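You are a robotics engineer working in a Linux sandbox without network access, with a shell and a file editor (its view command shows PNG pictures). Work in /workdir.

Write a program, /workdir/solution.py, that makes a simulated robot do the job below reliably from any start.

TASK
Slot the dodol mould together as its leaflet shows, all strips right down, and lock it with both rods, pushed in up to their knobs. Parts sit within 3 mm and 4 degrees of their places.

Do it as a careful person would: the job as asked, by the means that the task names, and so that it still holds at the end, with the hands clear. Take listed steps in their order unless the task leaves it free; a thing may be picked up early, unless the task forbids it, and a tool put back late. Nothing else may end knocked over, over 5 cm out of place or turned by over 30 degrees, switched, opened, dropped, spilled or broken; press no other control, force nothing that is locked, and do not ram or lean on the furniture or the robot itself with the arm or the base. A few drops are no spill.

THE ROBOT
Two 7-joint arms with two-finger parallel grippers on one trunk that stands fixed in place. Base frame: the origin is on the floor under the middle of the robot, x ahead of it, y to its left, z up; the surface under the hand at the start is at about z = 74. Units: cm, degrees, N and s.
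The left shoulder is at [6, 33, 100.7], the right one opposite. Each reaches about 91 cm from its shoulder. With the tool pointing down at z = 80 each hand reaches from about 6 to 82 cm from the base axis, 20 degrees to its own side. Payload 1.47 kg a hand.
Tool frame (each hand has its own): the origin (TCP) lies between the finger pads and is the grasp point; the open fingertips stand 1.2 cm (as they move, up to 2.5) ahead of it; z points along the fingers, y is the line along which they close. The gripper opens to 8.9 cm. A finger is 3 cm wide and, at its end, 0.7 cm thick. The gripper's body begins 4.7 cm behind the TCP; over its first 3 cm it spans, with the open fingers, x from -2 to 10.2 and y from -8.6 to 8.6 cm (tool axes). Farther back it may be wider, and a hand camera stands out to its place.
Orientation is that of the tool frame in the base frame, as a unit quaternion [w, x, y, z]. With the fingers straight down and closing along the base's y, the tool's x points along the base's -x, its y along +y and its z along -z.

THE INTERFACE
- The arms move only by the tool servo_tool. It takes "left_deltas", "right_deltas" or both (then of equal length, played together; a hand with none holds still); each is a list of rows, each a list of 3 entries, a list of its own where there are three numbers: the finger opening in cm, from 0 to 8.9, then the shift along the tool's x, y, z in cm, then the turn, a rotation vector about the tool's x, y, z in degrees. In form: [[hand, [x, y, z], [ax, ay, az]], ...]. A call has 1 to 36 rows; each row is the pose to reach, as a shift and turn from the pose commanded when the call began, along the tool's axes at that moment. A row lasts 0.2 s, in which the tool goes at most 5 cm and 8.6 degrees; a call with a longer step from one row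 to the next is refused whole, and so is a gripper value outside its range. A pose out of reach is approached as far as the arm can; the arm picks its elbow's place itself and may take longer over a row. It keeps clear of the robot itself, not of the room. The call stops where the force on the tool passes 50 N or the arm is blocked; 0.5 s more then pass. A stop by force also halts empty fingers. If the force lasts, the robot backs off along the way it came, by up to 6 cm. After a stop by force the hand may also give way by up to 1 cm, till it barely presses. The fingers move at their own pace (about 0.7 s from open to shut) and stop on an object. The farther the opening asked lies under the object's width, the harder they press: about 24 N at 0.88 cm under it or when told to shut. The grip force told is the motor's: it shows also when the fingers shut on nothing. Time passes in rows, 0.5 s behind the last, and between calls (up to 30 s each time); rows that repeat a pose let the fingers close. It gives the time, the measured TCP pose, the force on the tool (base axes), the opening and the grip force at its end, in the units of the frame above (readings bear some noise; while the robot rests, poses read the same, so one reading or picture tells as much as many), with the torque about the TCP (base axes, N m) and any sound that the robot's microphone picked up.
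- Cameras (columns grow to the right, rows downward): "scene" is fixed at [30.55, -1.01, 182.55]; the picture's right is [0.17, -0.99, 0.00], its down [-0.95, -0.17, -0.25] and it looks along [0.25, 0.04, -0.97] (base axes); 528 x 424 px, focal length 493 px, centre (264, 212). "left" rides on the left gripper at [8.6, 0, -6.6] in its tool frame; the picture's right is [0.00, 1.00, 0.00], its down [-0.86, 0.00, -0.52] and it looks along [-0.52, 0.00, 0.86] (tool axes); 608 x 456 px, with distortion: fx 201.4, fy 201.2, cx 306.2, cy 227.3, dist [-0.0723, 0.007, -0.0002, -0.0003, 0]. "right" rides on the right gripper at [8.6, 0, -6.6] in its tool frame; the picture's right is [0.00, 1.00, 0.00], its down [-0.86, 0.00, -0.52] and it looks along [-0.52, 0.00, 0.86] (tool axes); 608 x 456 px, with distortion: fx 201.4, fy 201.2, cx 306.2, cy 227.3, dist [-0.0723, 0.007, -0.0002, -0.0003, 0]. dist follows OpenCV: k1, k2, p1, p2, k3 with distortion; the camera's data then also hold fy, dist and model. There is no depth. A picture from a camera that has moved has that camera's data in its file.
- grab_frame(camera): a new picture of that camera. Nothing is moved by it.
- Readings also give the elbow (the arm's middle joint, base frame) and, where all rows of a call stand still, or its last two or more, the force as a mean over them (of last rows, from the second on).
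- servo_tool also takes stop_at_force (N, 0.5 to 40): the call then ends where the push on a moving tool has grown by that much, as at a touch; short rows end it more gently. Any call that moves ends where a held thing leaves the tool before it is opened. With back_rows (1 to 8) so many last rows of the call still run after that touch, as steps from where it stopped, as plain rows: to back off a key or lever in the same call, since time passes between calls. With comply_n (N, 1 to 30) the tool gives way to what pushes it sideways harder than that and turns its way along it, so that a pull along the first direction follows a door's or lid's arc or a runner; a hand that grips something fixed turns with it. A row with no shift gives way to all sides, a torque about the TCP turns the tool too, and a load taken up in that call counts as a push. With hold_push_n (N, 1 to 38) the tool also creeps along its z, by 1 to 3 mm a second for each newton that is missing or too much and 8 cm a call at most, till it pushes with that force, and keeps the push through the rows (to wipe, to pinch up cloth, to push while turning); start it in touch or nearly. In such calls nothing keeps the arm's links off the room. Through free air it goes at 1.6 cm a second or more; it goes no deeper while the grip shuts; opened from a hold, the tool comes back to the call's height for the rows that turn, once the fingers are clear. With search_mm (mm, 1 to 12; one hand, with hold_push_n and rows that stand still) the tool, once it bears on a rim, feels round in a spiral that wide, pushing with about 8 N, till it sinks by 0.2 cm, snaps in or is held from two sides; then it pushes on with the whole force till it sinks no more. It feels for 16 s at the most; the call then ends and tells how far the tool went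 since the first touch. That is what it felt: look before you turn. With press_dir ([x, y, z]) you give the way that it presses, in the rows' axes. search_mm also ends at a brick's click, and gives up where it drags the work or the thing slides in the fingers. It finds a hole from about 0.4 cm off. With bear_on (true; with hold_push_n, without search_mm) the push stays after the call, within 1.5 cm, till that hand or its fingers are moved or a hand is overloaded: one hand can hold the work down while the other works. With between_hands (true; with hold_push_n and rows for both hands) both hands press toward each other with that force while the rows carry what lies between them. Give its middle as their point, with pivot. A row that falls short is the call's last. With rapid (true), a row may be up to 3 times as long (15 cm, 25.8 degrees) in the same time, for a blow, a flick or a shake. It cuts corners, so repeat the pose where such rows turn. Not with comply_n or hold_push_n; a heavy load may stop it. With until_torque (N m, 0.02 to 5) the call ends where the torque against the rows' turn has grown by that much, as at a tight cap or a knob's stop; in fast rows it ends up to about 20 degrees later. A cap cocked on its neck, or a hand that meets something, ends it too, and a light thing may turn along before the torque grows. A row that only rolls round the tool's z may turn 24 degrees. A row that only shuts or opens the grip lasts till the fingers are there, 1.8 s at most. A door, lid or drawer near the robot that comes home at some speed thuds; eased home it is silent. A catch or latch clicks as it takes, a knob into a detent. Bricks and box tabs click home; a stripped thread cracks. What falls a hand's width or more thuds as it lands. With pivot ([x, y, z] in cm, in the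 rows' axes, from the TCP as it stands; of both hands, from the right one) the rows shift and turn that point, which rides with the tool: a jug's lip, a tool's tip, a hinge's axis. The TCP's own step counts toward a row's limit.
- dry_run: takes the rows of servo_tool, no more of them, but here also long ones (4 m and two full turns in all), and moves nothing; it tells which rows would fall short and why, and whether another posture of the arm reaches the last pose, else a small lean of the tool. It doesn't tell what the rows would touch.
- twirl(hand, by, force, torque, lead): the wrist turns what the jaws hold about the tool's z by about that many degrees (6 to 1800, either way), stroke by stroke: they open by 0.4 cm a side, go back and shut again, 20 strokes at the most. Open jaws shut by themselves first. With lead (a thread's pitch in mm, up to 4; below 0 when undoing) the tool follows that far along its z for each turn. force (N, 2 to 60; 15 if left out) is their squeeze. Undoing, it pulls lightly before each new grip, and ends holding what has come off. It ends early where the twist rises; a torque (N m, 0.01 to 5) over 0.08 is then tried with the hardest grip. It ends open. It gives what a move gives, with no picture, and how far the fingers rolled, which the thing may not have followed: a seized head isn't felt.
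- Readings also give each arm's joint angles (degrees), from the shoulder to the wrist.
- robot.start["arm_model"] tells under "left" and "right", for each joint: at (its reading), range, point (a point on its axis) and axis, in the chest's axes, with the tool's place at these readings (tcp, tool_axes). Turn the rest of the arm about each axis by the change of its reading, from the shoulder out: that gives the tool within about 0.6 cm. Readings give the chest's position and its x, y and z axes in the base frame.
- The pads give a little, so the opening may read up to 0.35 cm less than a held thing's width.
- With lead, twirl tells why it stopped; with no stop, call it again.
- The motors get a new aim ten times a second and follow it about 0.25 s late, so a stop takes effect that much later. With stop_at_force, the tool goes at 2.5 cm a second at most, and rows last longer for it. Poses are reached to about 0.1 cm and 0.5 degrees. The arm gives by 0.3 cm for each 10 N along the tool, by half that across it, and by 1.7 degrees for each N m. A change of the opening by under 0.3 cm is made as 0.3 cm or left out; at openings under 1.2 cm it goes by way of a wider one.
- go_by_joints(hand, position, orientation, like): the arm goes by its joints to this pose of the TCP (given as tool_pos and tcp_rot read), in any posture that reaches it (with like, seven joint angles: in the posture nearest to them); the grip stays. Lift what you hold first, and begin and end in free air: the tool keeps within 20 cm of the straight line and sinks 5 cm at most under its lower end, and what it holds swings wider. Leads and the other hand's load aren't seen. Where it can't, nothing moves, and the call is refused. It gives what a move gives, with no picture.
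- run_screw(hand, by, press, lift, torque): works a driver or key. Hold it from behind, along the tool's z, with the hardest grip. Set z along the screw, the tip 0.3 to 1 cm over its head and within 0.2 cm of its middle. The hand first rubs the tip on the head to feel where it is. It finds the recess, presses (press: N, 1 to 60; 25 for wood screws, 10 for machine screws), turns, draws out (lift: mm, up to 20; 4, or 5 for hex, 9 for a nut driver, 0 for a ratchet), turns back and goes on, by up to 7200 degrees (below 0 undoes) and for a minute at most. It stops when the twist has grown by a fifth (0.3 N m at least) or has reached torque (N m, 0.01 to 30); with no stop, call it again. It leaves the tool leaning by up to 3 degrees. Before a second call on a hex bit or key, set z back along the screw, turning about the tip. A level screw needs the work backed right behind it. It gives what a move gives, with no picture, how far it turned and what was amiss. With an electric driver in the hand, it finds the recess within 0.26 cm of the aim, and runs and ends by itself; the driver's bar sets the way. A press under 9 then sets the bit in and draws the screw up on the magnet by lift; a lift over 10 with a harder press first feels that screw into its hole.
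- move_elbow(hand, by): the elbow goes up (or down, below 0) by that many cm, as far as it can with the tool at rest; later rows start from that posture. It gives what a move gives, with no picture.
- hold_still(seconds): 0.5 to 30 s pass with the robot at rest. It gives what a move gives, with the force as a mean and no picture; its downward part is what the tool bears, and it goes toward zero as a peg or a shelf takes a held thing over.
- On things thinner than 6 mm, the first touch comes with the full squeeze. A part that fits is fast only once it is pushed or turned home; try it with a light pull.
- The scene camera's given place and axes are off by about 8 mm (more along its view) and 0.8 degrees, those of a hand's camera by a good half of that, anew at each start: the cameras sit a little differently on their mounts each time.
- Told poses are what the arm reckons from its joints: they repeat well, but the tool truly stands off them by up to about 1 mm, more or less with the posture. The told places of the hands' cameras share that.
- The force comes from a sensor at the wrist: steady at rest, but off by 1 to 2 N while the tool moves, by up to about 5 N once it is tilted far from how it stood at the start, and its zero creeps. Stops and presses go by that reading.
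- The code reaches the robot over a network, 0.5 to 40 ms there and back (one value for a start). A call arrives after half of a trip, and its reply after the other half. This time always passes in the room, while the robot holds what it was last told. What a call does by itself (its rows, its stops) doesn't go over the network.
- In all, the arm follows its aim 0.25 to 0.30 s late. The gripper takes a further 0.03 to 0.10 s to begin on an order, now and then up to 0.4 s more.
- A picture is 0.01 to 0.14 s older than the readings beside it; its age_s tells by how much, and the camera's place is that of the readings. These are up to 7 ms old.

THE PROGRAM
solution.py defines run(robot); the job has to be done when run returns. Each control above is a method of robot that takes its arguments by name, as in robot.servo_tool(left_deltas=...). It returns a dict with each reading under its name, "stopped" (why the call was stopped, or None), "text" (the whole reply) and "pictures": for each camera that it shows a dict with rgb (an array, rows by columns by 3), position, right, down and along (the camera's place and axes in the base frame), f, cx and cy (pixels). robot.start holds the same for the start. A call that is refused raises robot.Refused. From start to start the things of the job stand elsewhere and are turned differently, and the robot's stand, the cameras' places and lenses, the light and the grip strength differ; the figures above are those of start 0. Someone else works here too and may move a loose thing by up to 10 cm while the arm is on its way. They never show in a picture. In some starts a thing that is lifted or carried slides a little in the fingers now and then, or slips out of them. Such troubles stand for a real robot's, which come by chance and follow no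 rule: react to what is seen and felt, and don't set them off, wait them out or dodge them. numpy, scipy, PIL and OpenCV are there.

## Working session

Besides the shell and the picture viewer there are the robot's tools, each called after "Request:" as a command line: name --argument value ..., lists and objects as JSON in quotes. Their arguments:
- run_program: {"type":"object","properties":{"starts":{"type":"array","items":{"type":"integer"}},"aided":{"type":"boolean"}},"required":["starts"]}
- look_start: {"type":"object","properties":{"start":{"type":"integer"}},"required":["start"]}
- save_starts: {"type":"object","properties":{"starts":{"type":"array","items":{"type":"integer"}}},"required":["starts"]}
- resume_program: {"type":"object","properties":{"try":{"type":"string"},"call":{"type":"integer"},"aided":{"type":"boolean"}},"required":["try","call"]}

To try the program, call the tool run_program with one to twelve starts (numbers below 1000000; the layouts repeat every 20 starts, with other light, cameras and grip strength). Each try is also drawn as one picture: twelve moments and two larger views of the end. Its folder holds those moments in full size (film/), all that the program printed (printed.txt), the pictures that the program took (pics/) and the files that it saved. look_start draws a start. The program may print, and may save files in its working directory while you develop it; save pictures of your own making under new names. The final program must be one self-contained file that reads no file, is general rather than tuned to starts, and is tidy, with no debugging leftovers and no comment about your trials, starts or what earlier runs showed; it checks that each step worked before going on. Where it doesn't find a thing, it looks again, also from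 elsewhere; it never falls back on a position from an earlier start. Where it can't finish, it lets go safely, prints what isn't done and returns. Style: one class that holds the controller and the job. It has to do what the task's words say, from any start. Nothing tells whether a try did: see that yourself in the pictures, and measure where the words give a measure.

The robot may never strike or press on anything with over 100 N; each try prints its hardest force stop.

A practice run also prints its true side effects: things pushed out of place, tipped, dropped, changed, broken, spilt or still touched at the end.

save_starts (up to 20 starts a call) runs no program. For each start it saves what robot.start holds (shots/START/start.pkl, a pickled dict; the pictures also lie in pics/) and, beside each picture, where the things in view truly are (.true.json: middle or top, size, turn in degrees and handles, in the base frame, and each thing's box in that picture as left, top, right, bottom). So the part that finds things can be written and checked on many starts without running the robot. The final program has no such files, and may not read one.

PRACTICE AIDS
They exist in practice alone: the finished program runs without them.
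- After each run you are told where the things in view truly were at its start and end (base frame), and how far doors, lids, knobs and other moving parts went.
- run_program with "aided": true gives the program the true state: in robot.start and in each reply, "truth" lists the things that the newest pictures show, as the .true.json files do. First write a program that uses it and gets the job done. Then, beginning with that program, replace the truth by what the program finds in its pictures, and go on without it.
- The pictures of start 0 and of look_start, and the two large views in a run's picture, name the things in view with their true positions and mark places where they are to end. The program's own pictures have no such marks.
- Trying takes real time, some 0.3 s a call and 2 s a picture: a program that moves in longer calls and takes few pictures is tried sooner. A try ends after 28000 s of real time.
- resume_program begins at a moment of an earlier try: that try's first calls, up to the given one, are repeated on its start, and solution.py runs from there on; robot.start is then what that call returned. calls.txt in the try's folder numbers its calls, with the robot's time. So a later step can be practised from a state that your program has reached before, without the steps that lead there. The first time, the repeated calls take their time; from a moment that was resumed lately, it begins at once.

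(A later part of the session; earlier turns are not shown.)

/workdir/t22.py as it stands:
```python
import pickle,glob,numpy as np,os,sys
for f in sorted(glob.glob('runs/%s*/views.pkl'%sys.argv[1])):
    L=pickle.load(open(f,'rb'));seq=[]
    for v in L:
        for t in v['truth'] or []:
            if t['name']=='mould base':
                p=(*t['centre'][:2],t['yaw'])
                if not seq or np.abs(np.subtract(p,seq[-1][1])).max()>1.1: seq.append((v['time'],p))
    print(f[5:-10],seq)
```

```bash
cd /workdir; grep -v "pic \|view \|  base " runs/027_start44/log.txt | grep -E "survey short wall|DRAG|TOUCH|SETB|PICK short wall|bearing|advanced|grip miss.*True" | cut -c1-140; python3 t22.py 029 | cut -c1-200; grep -E "SETB|PICK|DRAG|HANDOVER|survey short div|survey base" runs/029_start40/log.txt | cut -c1-130
```

```text
232.5   survey short wall [ 58.58 -47.5   75.7 ] yaw 5.1 tilt 0 share 0.67 
232.5   survey short wall [ 55.19 -17.65  74.5 ] yaw -179.9 tilt 90 share 0.57 
389.1 PICK short wall [ 58.58 -47.5   75.7 ] right [ -4.64   0.     2.8  180.     0.     0.  ] 1.6
431.5 PICK short wall [ 55.19 -17.65  74.5 ] right [   2.32    2.15   -0.      0.    127.28 -127.28] 1.6
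440.9    grip miss [ 0.    0.01  0.44 -0.11 -0.   -0.23] True [ 52.81 -17.66  77.09]
443.3    bearing [-0.01 -0.23 -0.  ] [-3.6, -0.2, 6.9]
444.7 DRAG short wall [ 55.13 -17.67  74.5 ] [6.   0.01 0.  ]
444.7 TOUCH right [ 55.13 -17.67  82.   142.8  109.58   0.  ] 4.4999999999999964
457.6 SETBACK a short wall had to be drawn into the open
500.1   survey short wall [65.14  7.76 77.5 ] yaw 0.5 tilt 0 share 0.00 
500.1   survey short wall [ 61.25 -17.7   74.5 ] yaw -0.1 tilt 90 share 0.51 
500.1 DRAG short wall [ 61.25 -17.7   74.5 ] [-1.  0. -0.]
500.1 TOUCH right [ 61.25 -17.7   82.   173.87 -46.59  -0.  ] 4.4999999999999964
537.8 SETBACK a short wall had to be drawn into the open
577.9   survey short wall [65.16  7.81 77.5 ] yaw 0.6 tilt 0 share 0.00 
577.9   survey short wall [ 60.2  -17.68  74.5 ] yaw 0.0 tilt 90 share 0.52 
577.9 PICK short wall [ 60.2  -17.68  74.5 ] right [ -6.96  -2.15   0.   -90.    -0.    -0.  ] 1.6
614.6    grip miss [-0.    0.05  0.45 -0.   -0.23  0.25] True [ 53.2  -17.64  77.1 ]
617.0    bearing [-0.09 -0.19 -0.  ] [-2.8, -0.3, 6.5]
618.4 DRAG short wall [ 60.16 -17.7   74.5 ] [-6.    0.01 -0.  ]
618.4 TOUCH right [ 60.16 -17.7   82.   142.8  109.58   0.  ] 4.4999999999999964
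631.2 SETBACK a short wall had to be drawn into the open
673.0   survey short wall [65.16  7.79 77.5 ] yaw 0.5 tilt 0 share 0.00 
673.0   survey short wall [ 54.41 -17.67  74.5 ] yaw 0.0 tilt 90 share 0.54 
673.0 PICK short wall [ 54.41 -17.67  74.5 ] right [ -4.64  -2.15   0.   -90.    -0.    -0.  ] 1.6
710.2    grip miss [-0.02  0.01 -0.32 -0.34  0.11  0.04] True [ 49.71 -17.69  76.33]
879.8    grip miss [ 0.03  0.03 -0.04 -0.11  0.47 -0.08] True [67.58 21.85 77.34]
989.2    advanced 0 0.00 [-0.5, -0.1, 0.3] [-0.04, 0.0, 0.01]
1007.9    advanced 0 0.32 [0.7, -2.8, 0.3] [-0.1, -0.03, 0.05]
1020.2    grip miss [-0.03 -0.1  -0.01 -0.11  0.2   0.08] True [67.62 18.06 77.33]
1092.3    advanced 0 23.97 [-0.1, -0.6, 0.3] [-0.03, -0.02, -0.02]
1095.6    advanced 0.57 23.93 [-0.1, 0.1, 0.3] [-0.05, -0.03, -0.01]
1098.8    advanced -0.57 23.89 [0.0, 0.0, 0.4] [-0.02, 0.0, -0.01]
1102.2    advanced 0 23.79 [-0.2, 0.0, 0.4] [-0.03, -0.03, -0.01]
1105.8    advanced 0 23.57 [-0.2, 0.0, 0.4] [-0.04, -0.03, -0.01]
1105.8 SETBACK the rod does not go in
1169.3    advanced 0 -0.06 [-3.5, -0.5, 1.1] [0.03, 0.05, 0.14]
1186.2    advanced 0 0.37 [-1.3, -4.7, 1.6] [-0.01, 0.04, 0.06]
029_start40 []
1273.9   survey base [55.99 11.2  74.  ] yaw -6.0 tilt 0 share 0.00 
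1273.9   survey short divider [ 55.73 -31.11  76.78] yaw 6.5 tilt 0 share 0.77 
1273.9   survey short divider [ 54.68 -21.94  76.85] yaw 6.5 tilt 0 share 0.71 
1345.4 PICK long divider [55.21 18.08 77.6 ] left [   9.63   -1.5    -0.     12.71 -120.95 -120.95] 1.6
1359.8 HANDOVER left [ 56.09   5.34  92.    -8.36 -63.5  153.31] [ -0.   -0.    2.3   0.  180.    0. ]
1411.0 PICK short wall [ 54.15 -17.37  76.9 ] left [  0.    0.    2.8 180.    0.    0. ] 1.6
1449.6 PICK short wall [ 55.2  -26.52  76.81] right [  0.    0.    2.8 180.    0.    0. ] 1.6
1463.7 HANDOVER right [56.09  5.34 92.   59.64  7.85 13.6 ] [ 6.96  1.3  -0.   90.    0.    0.  ]
1481.1 HANDOVER left [56.09  5.34 92.   59.64  7.85 13.6 ] [  0.    0.    2.8 180.    0.    0. ]
1519.2 PICK short divider [ 55.73 -31.11  76.78] right [  0.34   0.     2.21 178.46   0.   -23.49] 1.6
1561.0 PICK short divider [ 54.68 -21.94  76.85] right [  0.    0.    2.3 180.    0.    0. ] 1.6
1594.8 SETBACK no short divider was found
1637.8   survey base [56.02 11.21 74.  ] yaw -5.9 tilt 0 share 0.00 
1637.8   survey short divider [56.48 15.69 77.5 ] yaw -5.9 tilt 0 share 0.00 
1637.8   survey short divider [56.02 11.21 77.5 ] yaw -5.9 tilt 0 share 0.00 
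1637.8   survey short divider [ 53.61 -12.63  76.97] yaw 6.7 tilt 1 share 0.64 
1637.8 PICK short divider [ 53.61 -12.63  76.97] right [  0.    0.    2.3 180.    0.    0. ] 1.6
1685.1 PICK rod [53.59 28.45 75.83] left [  3.5   0.    1.7 180.    0.    0. ] 1.6
1699.7 HANDOVER left [50.09  5.34 92.    0.    0.   30.  ] [-14.34   0.     1.35 179.01  -0.    18.82]
1814.2 PICK rod [53.74 32.08 75.86] left [  3.5   0.    1.7 180.    0.    0. ] 1.6
1826.4 HANDOVER left [50.09  5.34 92.    0.    0.   30.  ] [-14.34   0.     1.35 179.01  -0.    18.82]
```

```bash
cd /workdir; awk '$1>1020 && $1<1170' runs/027_start44/log.txt | grep -v "astray" | cut -c1-140 | grep -v "view " | head -70
```

```text
1020.2   pic 136 left call 415
1020.2    relocate rod 126 0.63 0.91 [-0.   -0.03 -0.01  0.   -0.1  -0.09]
1020.2    grip miss [-0.03 -0.1  -0.01 -0.11  0.2   0.08] True [67.62 18.06 77.33]
1022.9    shut 0.75 [-0.3, -1.1, -0.6] [0.18, -0.06, 0.0]
1024.1    lifted 0.75 [-0.5, -1.0, -0.9] [0.16, -0.09, -0.01]
1024.1 HANDOVER left [56.   -0.73 92.    0.    0.   75.  ] [-14.34   0.     1.35 179.01  -0.    18.82]
1040.2   pic 137 right call 423
1049.5   pic 138 right call 426
1049.5   pic 139 left call 427
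1049.5    sight 143 0.74 0.94 [ 0.05 -0.01  0.1   0.    0.76 -0.65]
1055.2   pic 140 right call 430
1055.2    relocate rod 184 0.73 0.95 [-0.    0.01  0.01  0.   -0.01  0.01]
1055.2    grip miss [ 0.06 -0.04  0.   -0.05  0.06  0.14] False [ 52.01 -14.41  93.63]
1058.1    shut 1.5 [0.9, -0.3, 0.5] [-0.06, 0.03, 0.01]
1060.9    handed 1.5 [-0.2, 0.1, 0.6] [-0.05, -0.01, -0.01]
1070.0   pic 141 left call 438
1073.5   pic 142 left call 440
1073.5   pic 143 right call 441
1073.5    base 308 0.67 [ 0.09  0.    0.05  0.01 -0.03  0.06]
1073.5    sight 154 0.65 0.98 [-0.04  0.04 -0.06 -0.   -0.17 -0.04]
1078.7   pic 144 left call 444
1081.0   pic 145 left call 446
1081.0   pic 146 right call 447
1081.0    base 345 0.69 [-0.02  0.01  0.06  0.01 -0.03  0.02]
1081.0    sight 162 0.61 0.99 [ 0.07 -0.02 -0.09  0.    0.17 -0.16]
1081.0    line up [-0.   -0.08 -0.07 -0.01  0.17 -0.09]
1092.3    advanced 0 23.97 [-0.1, -0.6, 0.3] [-0.03, -0.02, -0.02]
1095.6    advanced 0.57 23.93 [-0.1, 0.1, 0.3] [-0.05, -0.03, -0.01]
1098.8    advanced -0.57 23.89 [0.0, 0.0, 0.4] [-0.02, 0.0, -0.01]
1102.2    advanced 0 23.79 [-0.2, 0.0, 0.4] [-0.03, -0.03, -0.01]
1105.8    advanced 0 23.57 [-0.2, 0.0, 0.4] [-0.04, -0.03, -0.01]
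1105.8 SETBACK the rod does not go in
1116.9   pic 147 left call 466
1120.4   pic 148 left call 468
1126.6   pic 149 left call 471
1130.2   pic 150 left call 473
1130.2   pic 151 right call 474
1130.2    base 306 0.69 [ 0.08  0.01  0.06  0.   -0.03  0.03]
1130.2    sight 161 0.69 0.98 [-0.04  0.09 -0.33 -0.    2.15 -0.22]
1135.7   pic 152 left call 477
1138.1   pic 153 left call 479
1138.1   pic 154 right call 480
1138.1    base 345 0.68 [-0.03  0.03  0.07 -0.01 -0.04  0.03]
1138.1    sight 167 0.65 0.99 [ 0.01 -0.04 -0.02  0.    0.25 -0.13]
1138.1    line up [-0.03 -0.09  0.   -0.41  0.29 -0.39]
1169.3    advanced 0 -0.06 [-3.5, -0.5, 1.1] [0.03, 0.05, 0.14]
```

```bash
cd /workdir && ls && wc -l src/*.py && cat build.sh
```

```text
__pycache__
body.py
build.sh
drops.sh
exp.py
fk.py
geofit.py
gf2.py
kin.py
lib0.py
off.py
pics
pk.py
rect.py
runs
shots
show.py
solution.py
src
start0
sum.sh
sv.py
t1.py
t10.py
t11.py
t12.py
t13.py
t14.py
t15.py
t16.py
t17.py
t18.py
t19.py
t2.py
t20.py
t21.py
t22.py
t23.py
t24.py
t25.py
t3.py
t30.py
t31.py
t4.py
t5.py
t6.py
t7.py
t8.py
t9.py
tmp
  379 src/a_head.py
  339 src/b_vision.py
  151 src/c_plan.py
  835 src/d_job.py
   55 src/z_dev.py
 1759 total
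#!/bin/sh
cd /workdir
if [ "$1" = final ]; then cat src/[a-y]_*.py | grep -v '#DEV$' > solution.py; else cat src/*.py > solution.py; fi
python3 -m py_compile solution.py && wc -l solution.py
```

```bash
cd /workdir && cat src/a_head.py
```

```text
"""Slot the dodol mould together in the leaflet's order and lock it with both rods.

Lengths are in cm, angles in degrees, and poses are 4 x 4 matrices in the robot's base frame.
Things are found by their colour and then measured by fitting their edges in the hand cameras'
pictures. One hand carries a part while the other watches it from the side.
"""
from itertools import islice, product

import cv2
import numpy as np
from scipy.ndimage import grey_dilation
from scipy.optimize import least_squares
from scipy.spatial.transform import Rotation

# The robot.
HANDS = ("left", "right")
OTHER = {"left": "right", "right": "left"}
SIDE = {"left": 1, "right": -1}
SHOULDER = {"left": np.array([6, 33, 100.7]), "right": np.array([6, -33, 100.7])}
UPPER_ARM, FOREARM, FOREARM_KINK, WRIST_OFFSET, WRIST_TO_TCP = 29.8, 35.1, 0.22, 7.6, 24.7
ARM_RADIUS, FULL_REACH = 6.5, 64.2
WIDE_OPEN, FINGERTIP, FINGER_HALF_WIDTH = 8.9, 2.5, 1.5
TABLE, SAFE_HEIGHT, UP = 74.0, 83.0, np.array([0, 0, 1.0])

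# The mould, in the base's own frame: x across, y toward the capped posts, z up from the table.
FLOOR, COMB_TOP, POST_TOP = 1.8, 3.6, 6.9
POST_INNER, POST_OUTER, CAP_OUTER, HOLE_HEIGHT = 11.92, 13.2, 13.5, 5.75
LONG_WALL_AT, LONG_DIVIDER_AT, SHORT_WALL_AT, SHORT_DIVIDER_AT = 7.02, 2.255, 9.27, 4.51
WALL, DIVIDER, STRIP_HEIGHT, LONG, SHORT = 1.0, 0.5, 3.4, 23.1, 17.4
SLOT_PLAY, NOTCH_DEPTH, CHAMFER = 0.07, 1.74, 0.15
ROD, ROD_RADIUS, KNOB, KNOB_RADIUS = 28.1, 0.385, 2.0, 0.75

# How much wider than a part the fingers stand to take it, to let it go and to pass it on.
TAKING, LEAVING, PASSING = 1.6, 0.8, 3.0

# How far short of its place a part may sit and still count as right home.
HOME = 0.14

# How far ahead the base may stand before its far seats get hard to reach.
FAR_OFF = 60

# How many setbacks in a row are borne, and how many in all.
PATIENCE, MOST_SETBACKS = 10, 40

# The share of its edge points that a thing must show to count as seen.
SURE = 0.36

# The base plate's shade against the table's, and the grid on which things are sought.
PLATE_OVER_TABLE = np.array([0.02, 0.1, 0.35])
GRID, LYING_HEIGHTS = 0.3, np.arange(0.5, 7.5, 0.8)


class Setback(Exception):
    """A step did not work out."""


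class Record:
    """A few named values."""

    def __init__(self, **values):
        vars(self).update(values)


# ---------------------------------------------------------------- poses

def shift(x=0.0, y=0.0, z=0.0):
    pose = np.eye(4)
    pose[:3, 3] = x, y, z
    return pose


def twist(step):
    """The pose made of a shift and a rotation vector."""
    pose = shift(*step[:3])
    pose[:3, :3] = Rotation.from_rotvec(step[3:], degrees=True).as_matrix()
    return pose


def untwist(pose):
    return np.r_[pose[:3, 3], Rotation.from_matrix(pose[:3, :3]).as_rotvec(degrees=True)]


def turn(x=0.0, y=0.0, z=0.0):
    return twist(np.array([0, 0, 0, x, y, z], float))


def inv(pose):
    return np.linalg.inv(pose)


def carry(pose, points):
    return np.asarray(points) @ pose[:3, :3].T + pose[:3, 3]


def unit(vectors):
    return vectors / np.maximum(np.linalg.norm(vectors, axis=-1, keepdims=True), 1e-9)


def bearing(vector):
    return np.degrees(np.arctan2(vector[1], vector[0]))


def on_table(pose):
    return shift(*pose[:2, 3], TABLE) @ turn(z=bearing(pose[:, 0]))


def levelled(pose):
    """The nearest pose in which x is level and y or z stands upright."""
    roll = np.degrees(np.arctan2(pose[2, 1], pose[2, 2]))
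    return shift(*pose[:3, 3]) @ turn(z=bearing(pose[:, 0])) @ turn(x=90 * round(roll / 90))


def pointing(heading, lean):
    """A hand that points down, its camera toward `heading`, its wrist leaning back from there."""
    return turn(z=heading) @ turn(y=-lean) @ turn(x=180)


CAMERA = shift(8.6, 0, -6.6) @ turn(y=-31.2) @ turn(z=90)


def dot(a, b):
    return np.sum(a * b, axis=-1, keepdims=True)


def forearm_frame(wrist):
    """For a wrist's place from its shoulder, elbow up: the elbow, and the forearm's three axes."""
    reach, ahead = np.sqrt(dot(wrist, wrist)), unit(wrist * [1, 1, 0])
    fold = np.clip((FOREARM ** 2 + reach ** 2 - UPPER_ARM ** 2) / (2 * FOREARM * reach), -1, 1)
    rise = np.arcsin(wrist[..., 2:] / reach) - np.arccos(fold)
    along, beside = ahead * np.cos(rise - FOREARM_KINK) + UP * np.sin(rise - FOREARM_KINK), np.cross(UP, ahead)
    return wrist - FOREARM * (ahead * np.cos(rise) + UP * np.sin(rise)), along, beside, np.cross(beside, along)


def posture(hand, tools):
    """The arm, elbow up, for one or many poses of its hand: its reach and its wrist's angles."""
    axis = tools[..., :3, 2]
    flange = tools[..., :3, 3] - WRIST_TO_TCP * axis - SHOULDER[hand]
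    along = unit(flange * [1, 1, 0])
    for _ in range(4):
        outward = unit(along - dot(along, axis) * axis)
        wrist = flange - WRIST_OFFSET * outward
        elbow, along, beside, under = forearm_frame(wrist)
    bend, swing, roll = np.degrees([
        np.arccos(np.clip(dot(along, axis), -1, 1)), np.arctan2(dot(beside, axis), dot(under, axis)),
        np.arctan2(dot(outward, tools[..., :3, 1]), dot(outward, tools[..., :3, 0]))])[..., 0]
    return Record(reach=np.linalg.norm(wrist, axis=-1), bend=bend, swing=swing, roll=roll,
                  wrist=wrist + SHOULDER[hand], elbow=elbow + SHOULDER[hand])


def tool_pose(hand, wrist, bend, swing, roll):
    """The hand's pose for a posture of its arm."""
    _, along, beside, under = forearm_frame(wrist - SHOULDER[hand])
    pose = shift(*wrist)
    pose[:3, :3] = np.column_stack([-under, -beside, along])
    return pose @ turn(z=swing) @ turn(y=-bend) @ shift(WRIST_OFFSET, 0, WRIST_TO_TCP) @ turn(z=-roll)


def comfort(hand, tools):
    """Near 1 where the arm takes a pose with ease, falling to 0 at the limits that it keeps to."""
    arm = posture(hand, tools)
    return np.min([(FULL_REACH - arm.reach) / 7, (arm.reach - 22) / 5, (arm.bend - 8) / 30,
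                   (100 - np.abs(arm.swing)) / 35, (150 - np.abs(arm.roll)) / 40,
                   np.ones_like(arm.reach)], axis=0) * (1 - np.abs(arm.roll) / 600)


# ---------------------------------------------------------------- shapes

def span(*ranges):
    """A box, as its lowest and its highest corner."""
    return np.sort(np.array(ranges, float), axis=1).T


def corners(boxes):
    return np.array([corner for box in boxes for corner in product(*np.transpose(box))])


def hull(boxes):
    return np.array([[boxes[:, 0].min(0), boxes[:, 1].max(0)]])


def underside(pose, boxes):
    """The height of the lowest point of some boxes."""
    return pose[2, 3] + (boxes * pose[2, :3]).min(1).sum(1).min()


def slab(height):
    """All that lies under a height, as a pose and boxes."""
    return np.eye(4), np.array([span((0, 150), (-150, 150), (0, height))])


def extruded(profile, ends, axis=1):
    """The edges of a profile that is drawn out along x or y."""
    def point(across, height, end):
        return (end, across, height) if axis == 0 else (across, end, height)
    edges = []
    for here, there in zip(profile, profile[1:] + profile[:1]):
        edges += [(point(*here, end), point(*there, end)) for end in ends]
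        edges.append([point(*here, end) for end in ends])
    return edges


def box_edges(box):
    (x0, y0, z0), (x1, y1, z1) = box
    return extruded([(x0, z0), (x1, z0), (x1, z1), (x0, z1)], (y0, y1))


def comb(length, slots, bottom, floor, top, thickness):
    """The outline and the teeth of a bar with chamfered slots, given as (place, width)."""
    outline, teeth, start = [(-length / 2, bottom), (-length / 2, top)], [], -length / 2
    for place, width in sorted(slots):
        low, high = place - (width + SLOT_PLAY) / 2, place + (width + SLOT_PLAY) / 2
        outline += [(low - CHAMFER, top), (low, top - CHAMFER), (low, floor),
                    (high, floor), (high, top - CHAMFER), (high + CHAMFER, top)]
        teeth.append(span((start, low), thickness, (floor, top)))
        start = high
    teeth.append(span((start, length / 2), thickness, (floor, top)))
    return outline + [(length / 2, top), (length / 2, bottom)], teeth


def make_shape(name, edges, boxes, pattern, heights, colour=None, density=0, **more):
    """A thing's solid boxes, with points spread along its edges.

    Its pattern tells how it looks from above: for each colour, weighted patches (weight, x range,
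    y range) that should or should not show it. They are sought at the heights given.
    """
    points, tangents = [], []
    for start, end in np.array(edges, float).reshape(-1, 2, 3):
        length = np.linalg.norm(end - start)
        if length > 0.25:
            count = int(max(1.6 * np.sqrt(length), density * length) + 0.5)
            points += [start + (end - start) * (k + 0.5) / count for k in range(count)]
            tangents += [(end - start) / length] * count
    return Record(name=name, points=np.array(points), tangents=np.array(tangents),
                  boxes=np.array(boxes), pattern=pattern, heights=heights, colour=colour, **more)


LONG_SLOTS = [(side * place, width) for side in (-1, 1)
              for place, width in ((LONG_WALL_AT, WALL), (LONG_DIVIDER_AT, DIVIDER))]
SHORT_SLOTS = [(0, DIVIDER)] + [(side * place, width) for side in (-1, 1) for place, width
                                in ((SHORT_WALL_AT, WALL), (SHORT_DIVIDER_AT, DIVIDER))]


def skin(boxes):
    """Points spread over the faces of some boxes, with their normals and the areas they stand for."""
    points, normals, areas = [], [], []
    for (low, high), normal in product(boxes, np.vstack([np.eye(3), -np.eye(3)])):
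        size = np.where(normal == 0, high - low, 1)
        counts = np.maximum(np.round(size / [0.4, 1, 0.8]) * (normal == 0), 1).astype(int)
        for cell in np.ndindex(*counts):
            share = np.where(normal == 0, np.add(cell, 0.5) / counts, normal > 0)
            points.append(low + (high - low) * share + 0.02 * normal)
            normals.append(normal)
            areas.append(np.prod(size / counts))
    return np.array(points), np.array(normals), np.array(areas)


def strip_shape(name, length, width):
    """x runs along a strip and z is up: long ones are notched on top, short ones below."""
    half, faces = STRIP_HEIGHT / 2, (-width / 2, width / 2)
    slots, up = (SHORT_SLOTS, 1) if length == LONG else (LONG_SLOTS, -1)
    outline, teeth = comb(length, slots, -half, half - NOTCH_DEPTH, half, faces)
    boxes = np.sort(np.multiply(teeth + [span((-length / 2, length / 2), faces, (-half, half - NOTCH_DEPTH))],
                                [1, 1, up]), axis=1)
    colour, ends = "brown" if width == WALL else "white", (-length / 2, length / 2)
    patches = [(1, ends, faces), (-0.35, ends, (-2.8, -2)), (-0.35, ends, (2, 2.8)),
               (-0.2, (ends[0] - 2.5, ends[0] - 0.5), faces), (-0.2, (ends[1] + 0.5, ends[1] + 2.5), faces)]
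    return make_shape(name, extruded([(x, up * z) for x, z in outline], faces), boxes, {colour: patches},
                      LYING_HEIGHTS, colour, 0.9, length=length, width=width, skin=skin(boxes))


def base_shape():
    boxes = [span((-9.47, 9.47), (-14, 14), (0.35, FLOOR))]
    edges = box_edges(boxes[0])
    for end in (-1, 1):
        depth = (end * 10.51, end * 11.6)
        outline, teeth = comb(18.02, LONG_SLOTS, FLOOR, FLOOR, COMB_TOP, depth)
        bar = [(11.6, FLOOR), (13.42, FLOOR), (13.42, 3.81), (11.9, 3.81), (11.6, COMB_TOP)]
        edges += extruded(outline, depth) + extruded([(end * y, z) for y, z in bar], (-9, 9), 0)
        boxes += teeth + [span((-9, 9), (end * 11.6, end * 13.42), (FLOOR, COMB_TOP)),
                          span((-9, 9), (end * 11.9, end * 13.42), (FLOOR, 3.81))]
        for x in (-LONG_WALL_AT, LONG_WALL_AT):
            outer = CAP_OUTER if end > 0 else -POST_OUTER
            boxes.append(span((x - 1.09, x + 1.09), (end * POST_INNER, outer), (3.81, POST_TOP)))
            edges += box_edges(boxes[-1])
            rim = [(x + 0.51 * np.cos(a), HOLE_HEIGHT + 0.51 * np.sin(a))
                   for a in np.linspace(0, 2 * np.pi, 12)]
            for y in [POST_INNER] if end > 0 else [-POST_INNER, outer]:
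                edges += [((a[0], y, a[1]), (b[0], y, b[1])) for a, b in zip(rim, rim[1:])]
    bars = [(0.5, (-9, 9), (-13.4, -10.5)), (0.5, (-9, 9), (10.5, 13.4)), (-0.5, (-9, 9), (-9, 9))]
    return make_shape("base", edges, boxes, {"brown": bars, "tan": [(0.3, (-9, 9), (-9, 9))]}, [2.8])


def rod_shape():
    """x runs from the knob to the tip. A rod's outline depends on the view: see rod_outline."""
    boxes = [span((-ROD / 2, KNOB - ROD / 2), *[(-KNOB_RADIUS, KNOB_RADIUS)] * 2),
             span((KNOB - ROD / 2, ROD / 2), *[(-ROD_RADIUS, ROD_RADIUS)] * 2)]
    shaft, knob = boxes[1][:, 0], boxes[0][:, 0]
    pattern = {"yellow": [(0.7, shaft, (-0.3, 0.3)), (-0.3, shaft, (-1.6, -0.9)), (-0.3, shaft, (0.9, 1.6))],
               "red": [(0.8, knob, (-0.6, 0.6))]}
    return make_shape("rod", [], boxes, pattern, LYING_HEIGHTS, "yellow", length=ROD, width=2 * ROD_RADIUS,
                      skin=skin([span(shaft, (-0.15, 0.15), (-0.15, 0.15))]))


def rod_outline(eye):
    """Points and tangents of a rod's outline as it is seen from `eye`, in the rod's frame."""
    axis, toward = np.array([1.0, 0, 0]), unit(eye * [0, 1, 1])
    beside = np.cross(axis, toward)
    points, tangents = [], []
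    for first, last, count, radius in ((KNOB + 0.8, ROD - 0.8, 30, ROD_RADIUS),
                                       (0.5, KNOB - 0.4, 5, KNOB_RADIUS)):
        near = min(radius / np.hypot(*eye[1:]), 1.0)
        for x, side in product(np.linspace(first, last, count) - ROD / 2, (-1, 1)):
            points.append(x * axis + radius * (near * toward + side * np.sqrt(1 - near ** 2) * beside))
            tangents.append(axis)
    for x, outward in ((0.05 - ROD / 2, -1), (KNOB - 0.05 - ROD / 2, 1)):
        facing = (eye[0] - x) * outward > 0
        for angle in np.radians([-55, -40, -25, -10, 10, 25, 40, 55]):
            if not (facing and outward > 0):
                radial = np.cos(angle) * toward * (-1 if facing else 1) + np.sin(angle) * beside
                points.append(x * axis + (KNOB_RADIUS - 0.1) * radial)
                tangents.append(np.cross(axis, radial))
    points += [ROD / 2 * axis + aside * beside for aside in (-0.08, 0, 0.08)]
    return np.array(points), np.array(tangents + [beside] * 3)


def fingertip(gap):
    """How far the fingers' tips stand ahead of the tool's origin."""
    return np.interp(gap, [3.4, 5, 7, WIDE_OPEN], [FINGERTIP, 2.3, 1.9, 1.22])


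def hand_boxes(gap):
    """The gripper with its camera, in the tool's frame. The fingers' tips come first."""
    tip, wide = fingertip(gap), (-FINGER_HALF_WIDTH, FINGER_HALF_WIDTH)
    boxes = [span(wide, (side * gap / 2, side * (gap / 2 + thick)), (tip - near, tip - far))
             for thick, near, far in ((0.68, 0, 0.9), (1.25, 0.9, 3.9), (1.8, 3.9, 4.8),
                                      (3.2, 4.8, 5.6), (4.9, 5.6, 9)) for side in (-1, 1)]
    return np.array(boxes + [span((-2.8, 2.8), (-5.2, 5.2), (-4.1, -7)),
                             span((-6.5, 4), (-5.2, 5.2), (-7, -20)),
                             span((6.9, 10.3), (-1.7, 1.7), (-4.7, -10))])


def clearance(pose_a, boxes_a, pose_b, boxes_b):
    """For each box of the first set, the least gap to the second; below zero they overlap."""
    axes_a, axes_b = pose_a[:3, :3].T, pose_b[:3, :3].T
    crossed = np.cross(axes_a[:, None], axes_b[None]).reshape(9, 3)
    axes = np.vstack([axes_a, axes_b, unit(crossed[np.linalg.norm(crossed, axis=1) > 0.02])]).T
    middle_a, middle_b = (carry(pose, boxes.mean(1)) @ axes
                          for pose, boxes in ((pose_a, boxes_a), (pose_b, boxes_b)))
    half_a = (boxes_a[:, 1] - boxes_a[:, 0]) / 2 @ np.abs(axes_a @ axes)
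    half_b = (boxes_b[:, 1] - boxes_b[:, 0]) / 2 @ np.abs(axes_b @ axes)
    return (np.abs(middle_a[:, None] - middle_b) - half_a[:, None] - half_b).max(2).min(1)


def gap_to(things, pose, boxes):
    """The least gap from some boxes to some things."""
    return min([clearance(pose, boxes, thing.pose, thing.shape.boxes).min() for thing in things] + [np.inf])


def distance(points, pose, boxes):
    """The least distance from some points to some boxes."""
    points = carry(inv(pose), points)[:, None]
    return np.linalg.norm(points - np.clip(points, boxes[:, 0], boxes[:, 1]), axis=2).min()


def hidden(eye, points, pose, boxes, margin):
    """Which points lie behind the boxes, grown by a margin, as they are seen from `eye`."""
    local = inv(pose)
    points = carry(local, points).astype(np.float32)[:, None]
    ray = carry(local, eye).astype(np.float32) - points
    ray[np.abs(ray) < 1e-6] = 1e-6
    low, high = (boxes[:, 0] - margin - points) / ray, (boxes[:, 1] + margin - points) / ray
    enters, leaves = np.minimum(low, high).max(2), np.maximum(low, high).min(2)
    return ((enters < leaves) & (leaves > 0) & (enters < 1)).any(1)


TRUNK = span((-30, 19), (-45, 45), (0, 200))
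BASE, LOCKING_ROD = base_shape(), rod_shape()
LONG_WALL, LONG_DIVIDER = strip_shape("long wall", LONG, WALL), strip_shape("long divider", LONG, DIVIDER)
SHORT_WALL, SHORT_DIVIDER = strip_shape("short wall", SHORT, WALL), strip_shape("short divider", SHORT, DIVIDER)
```

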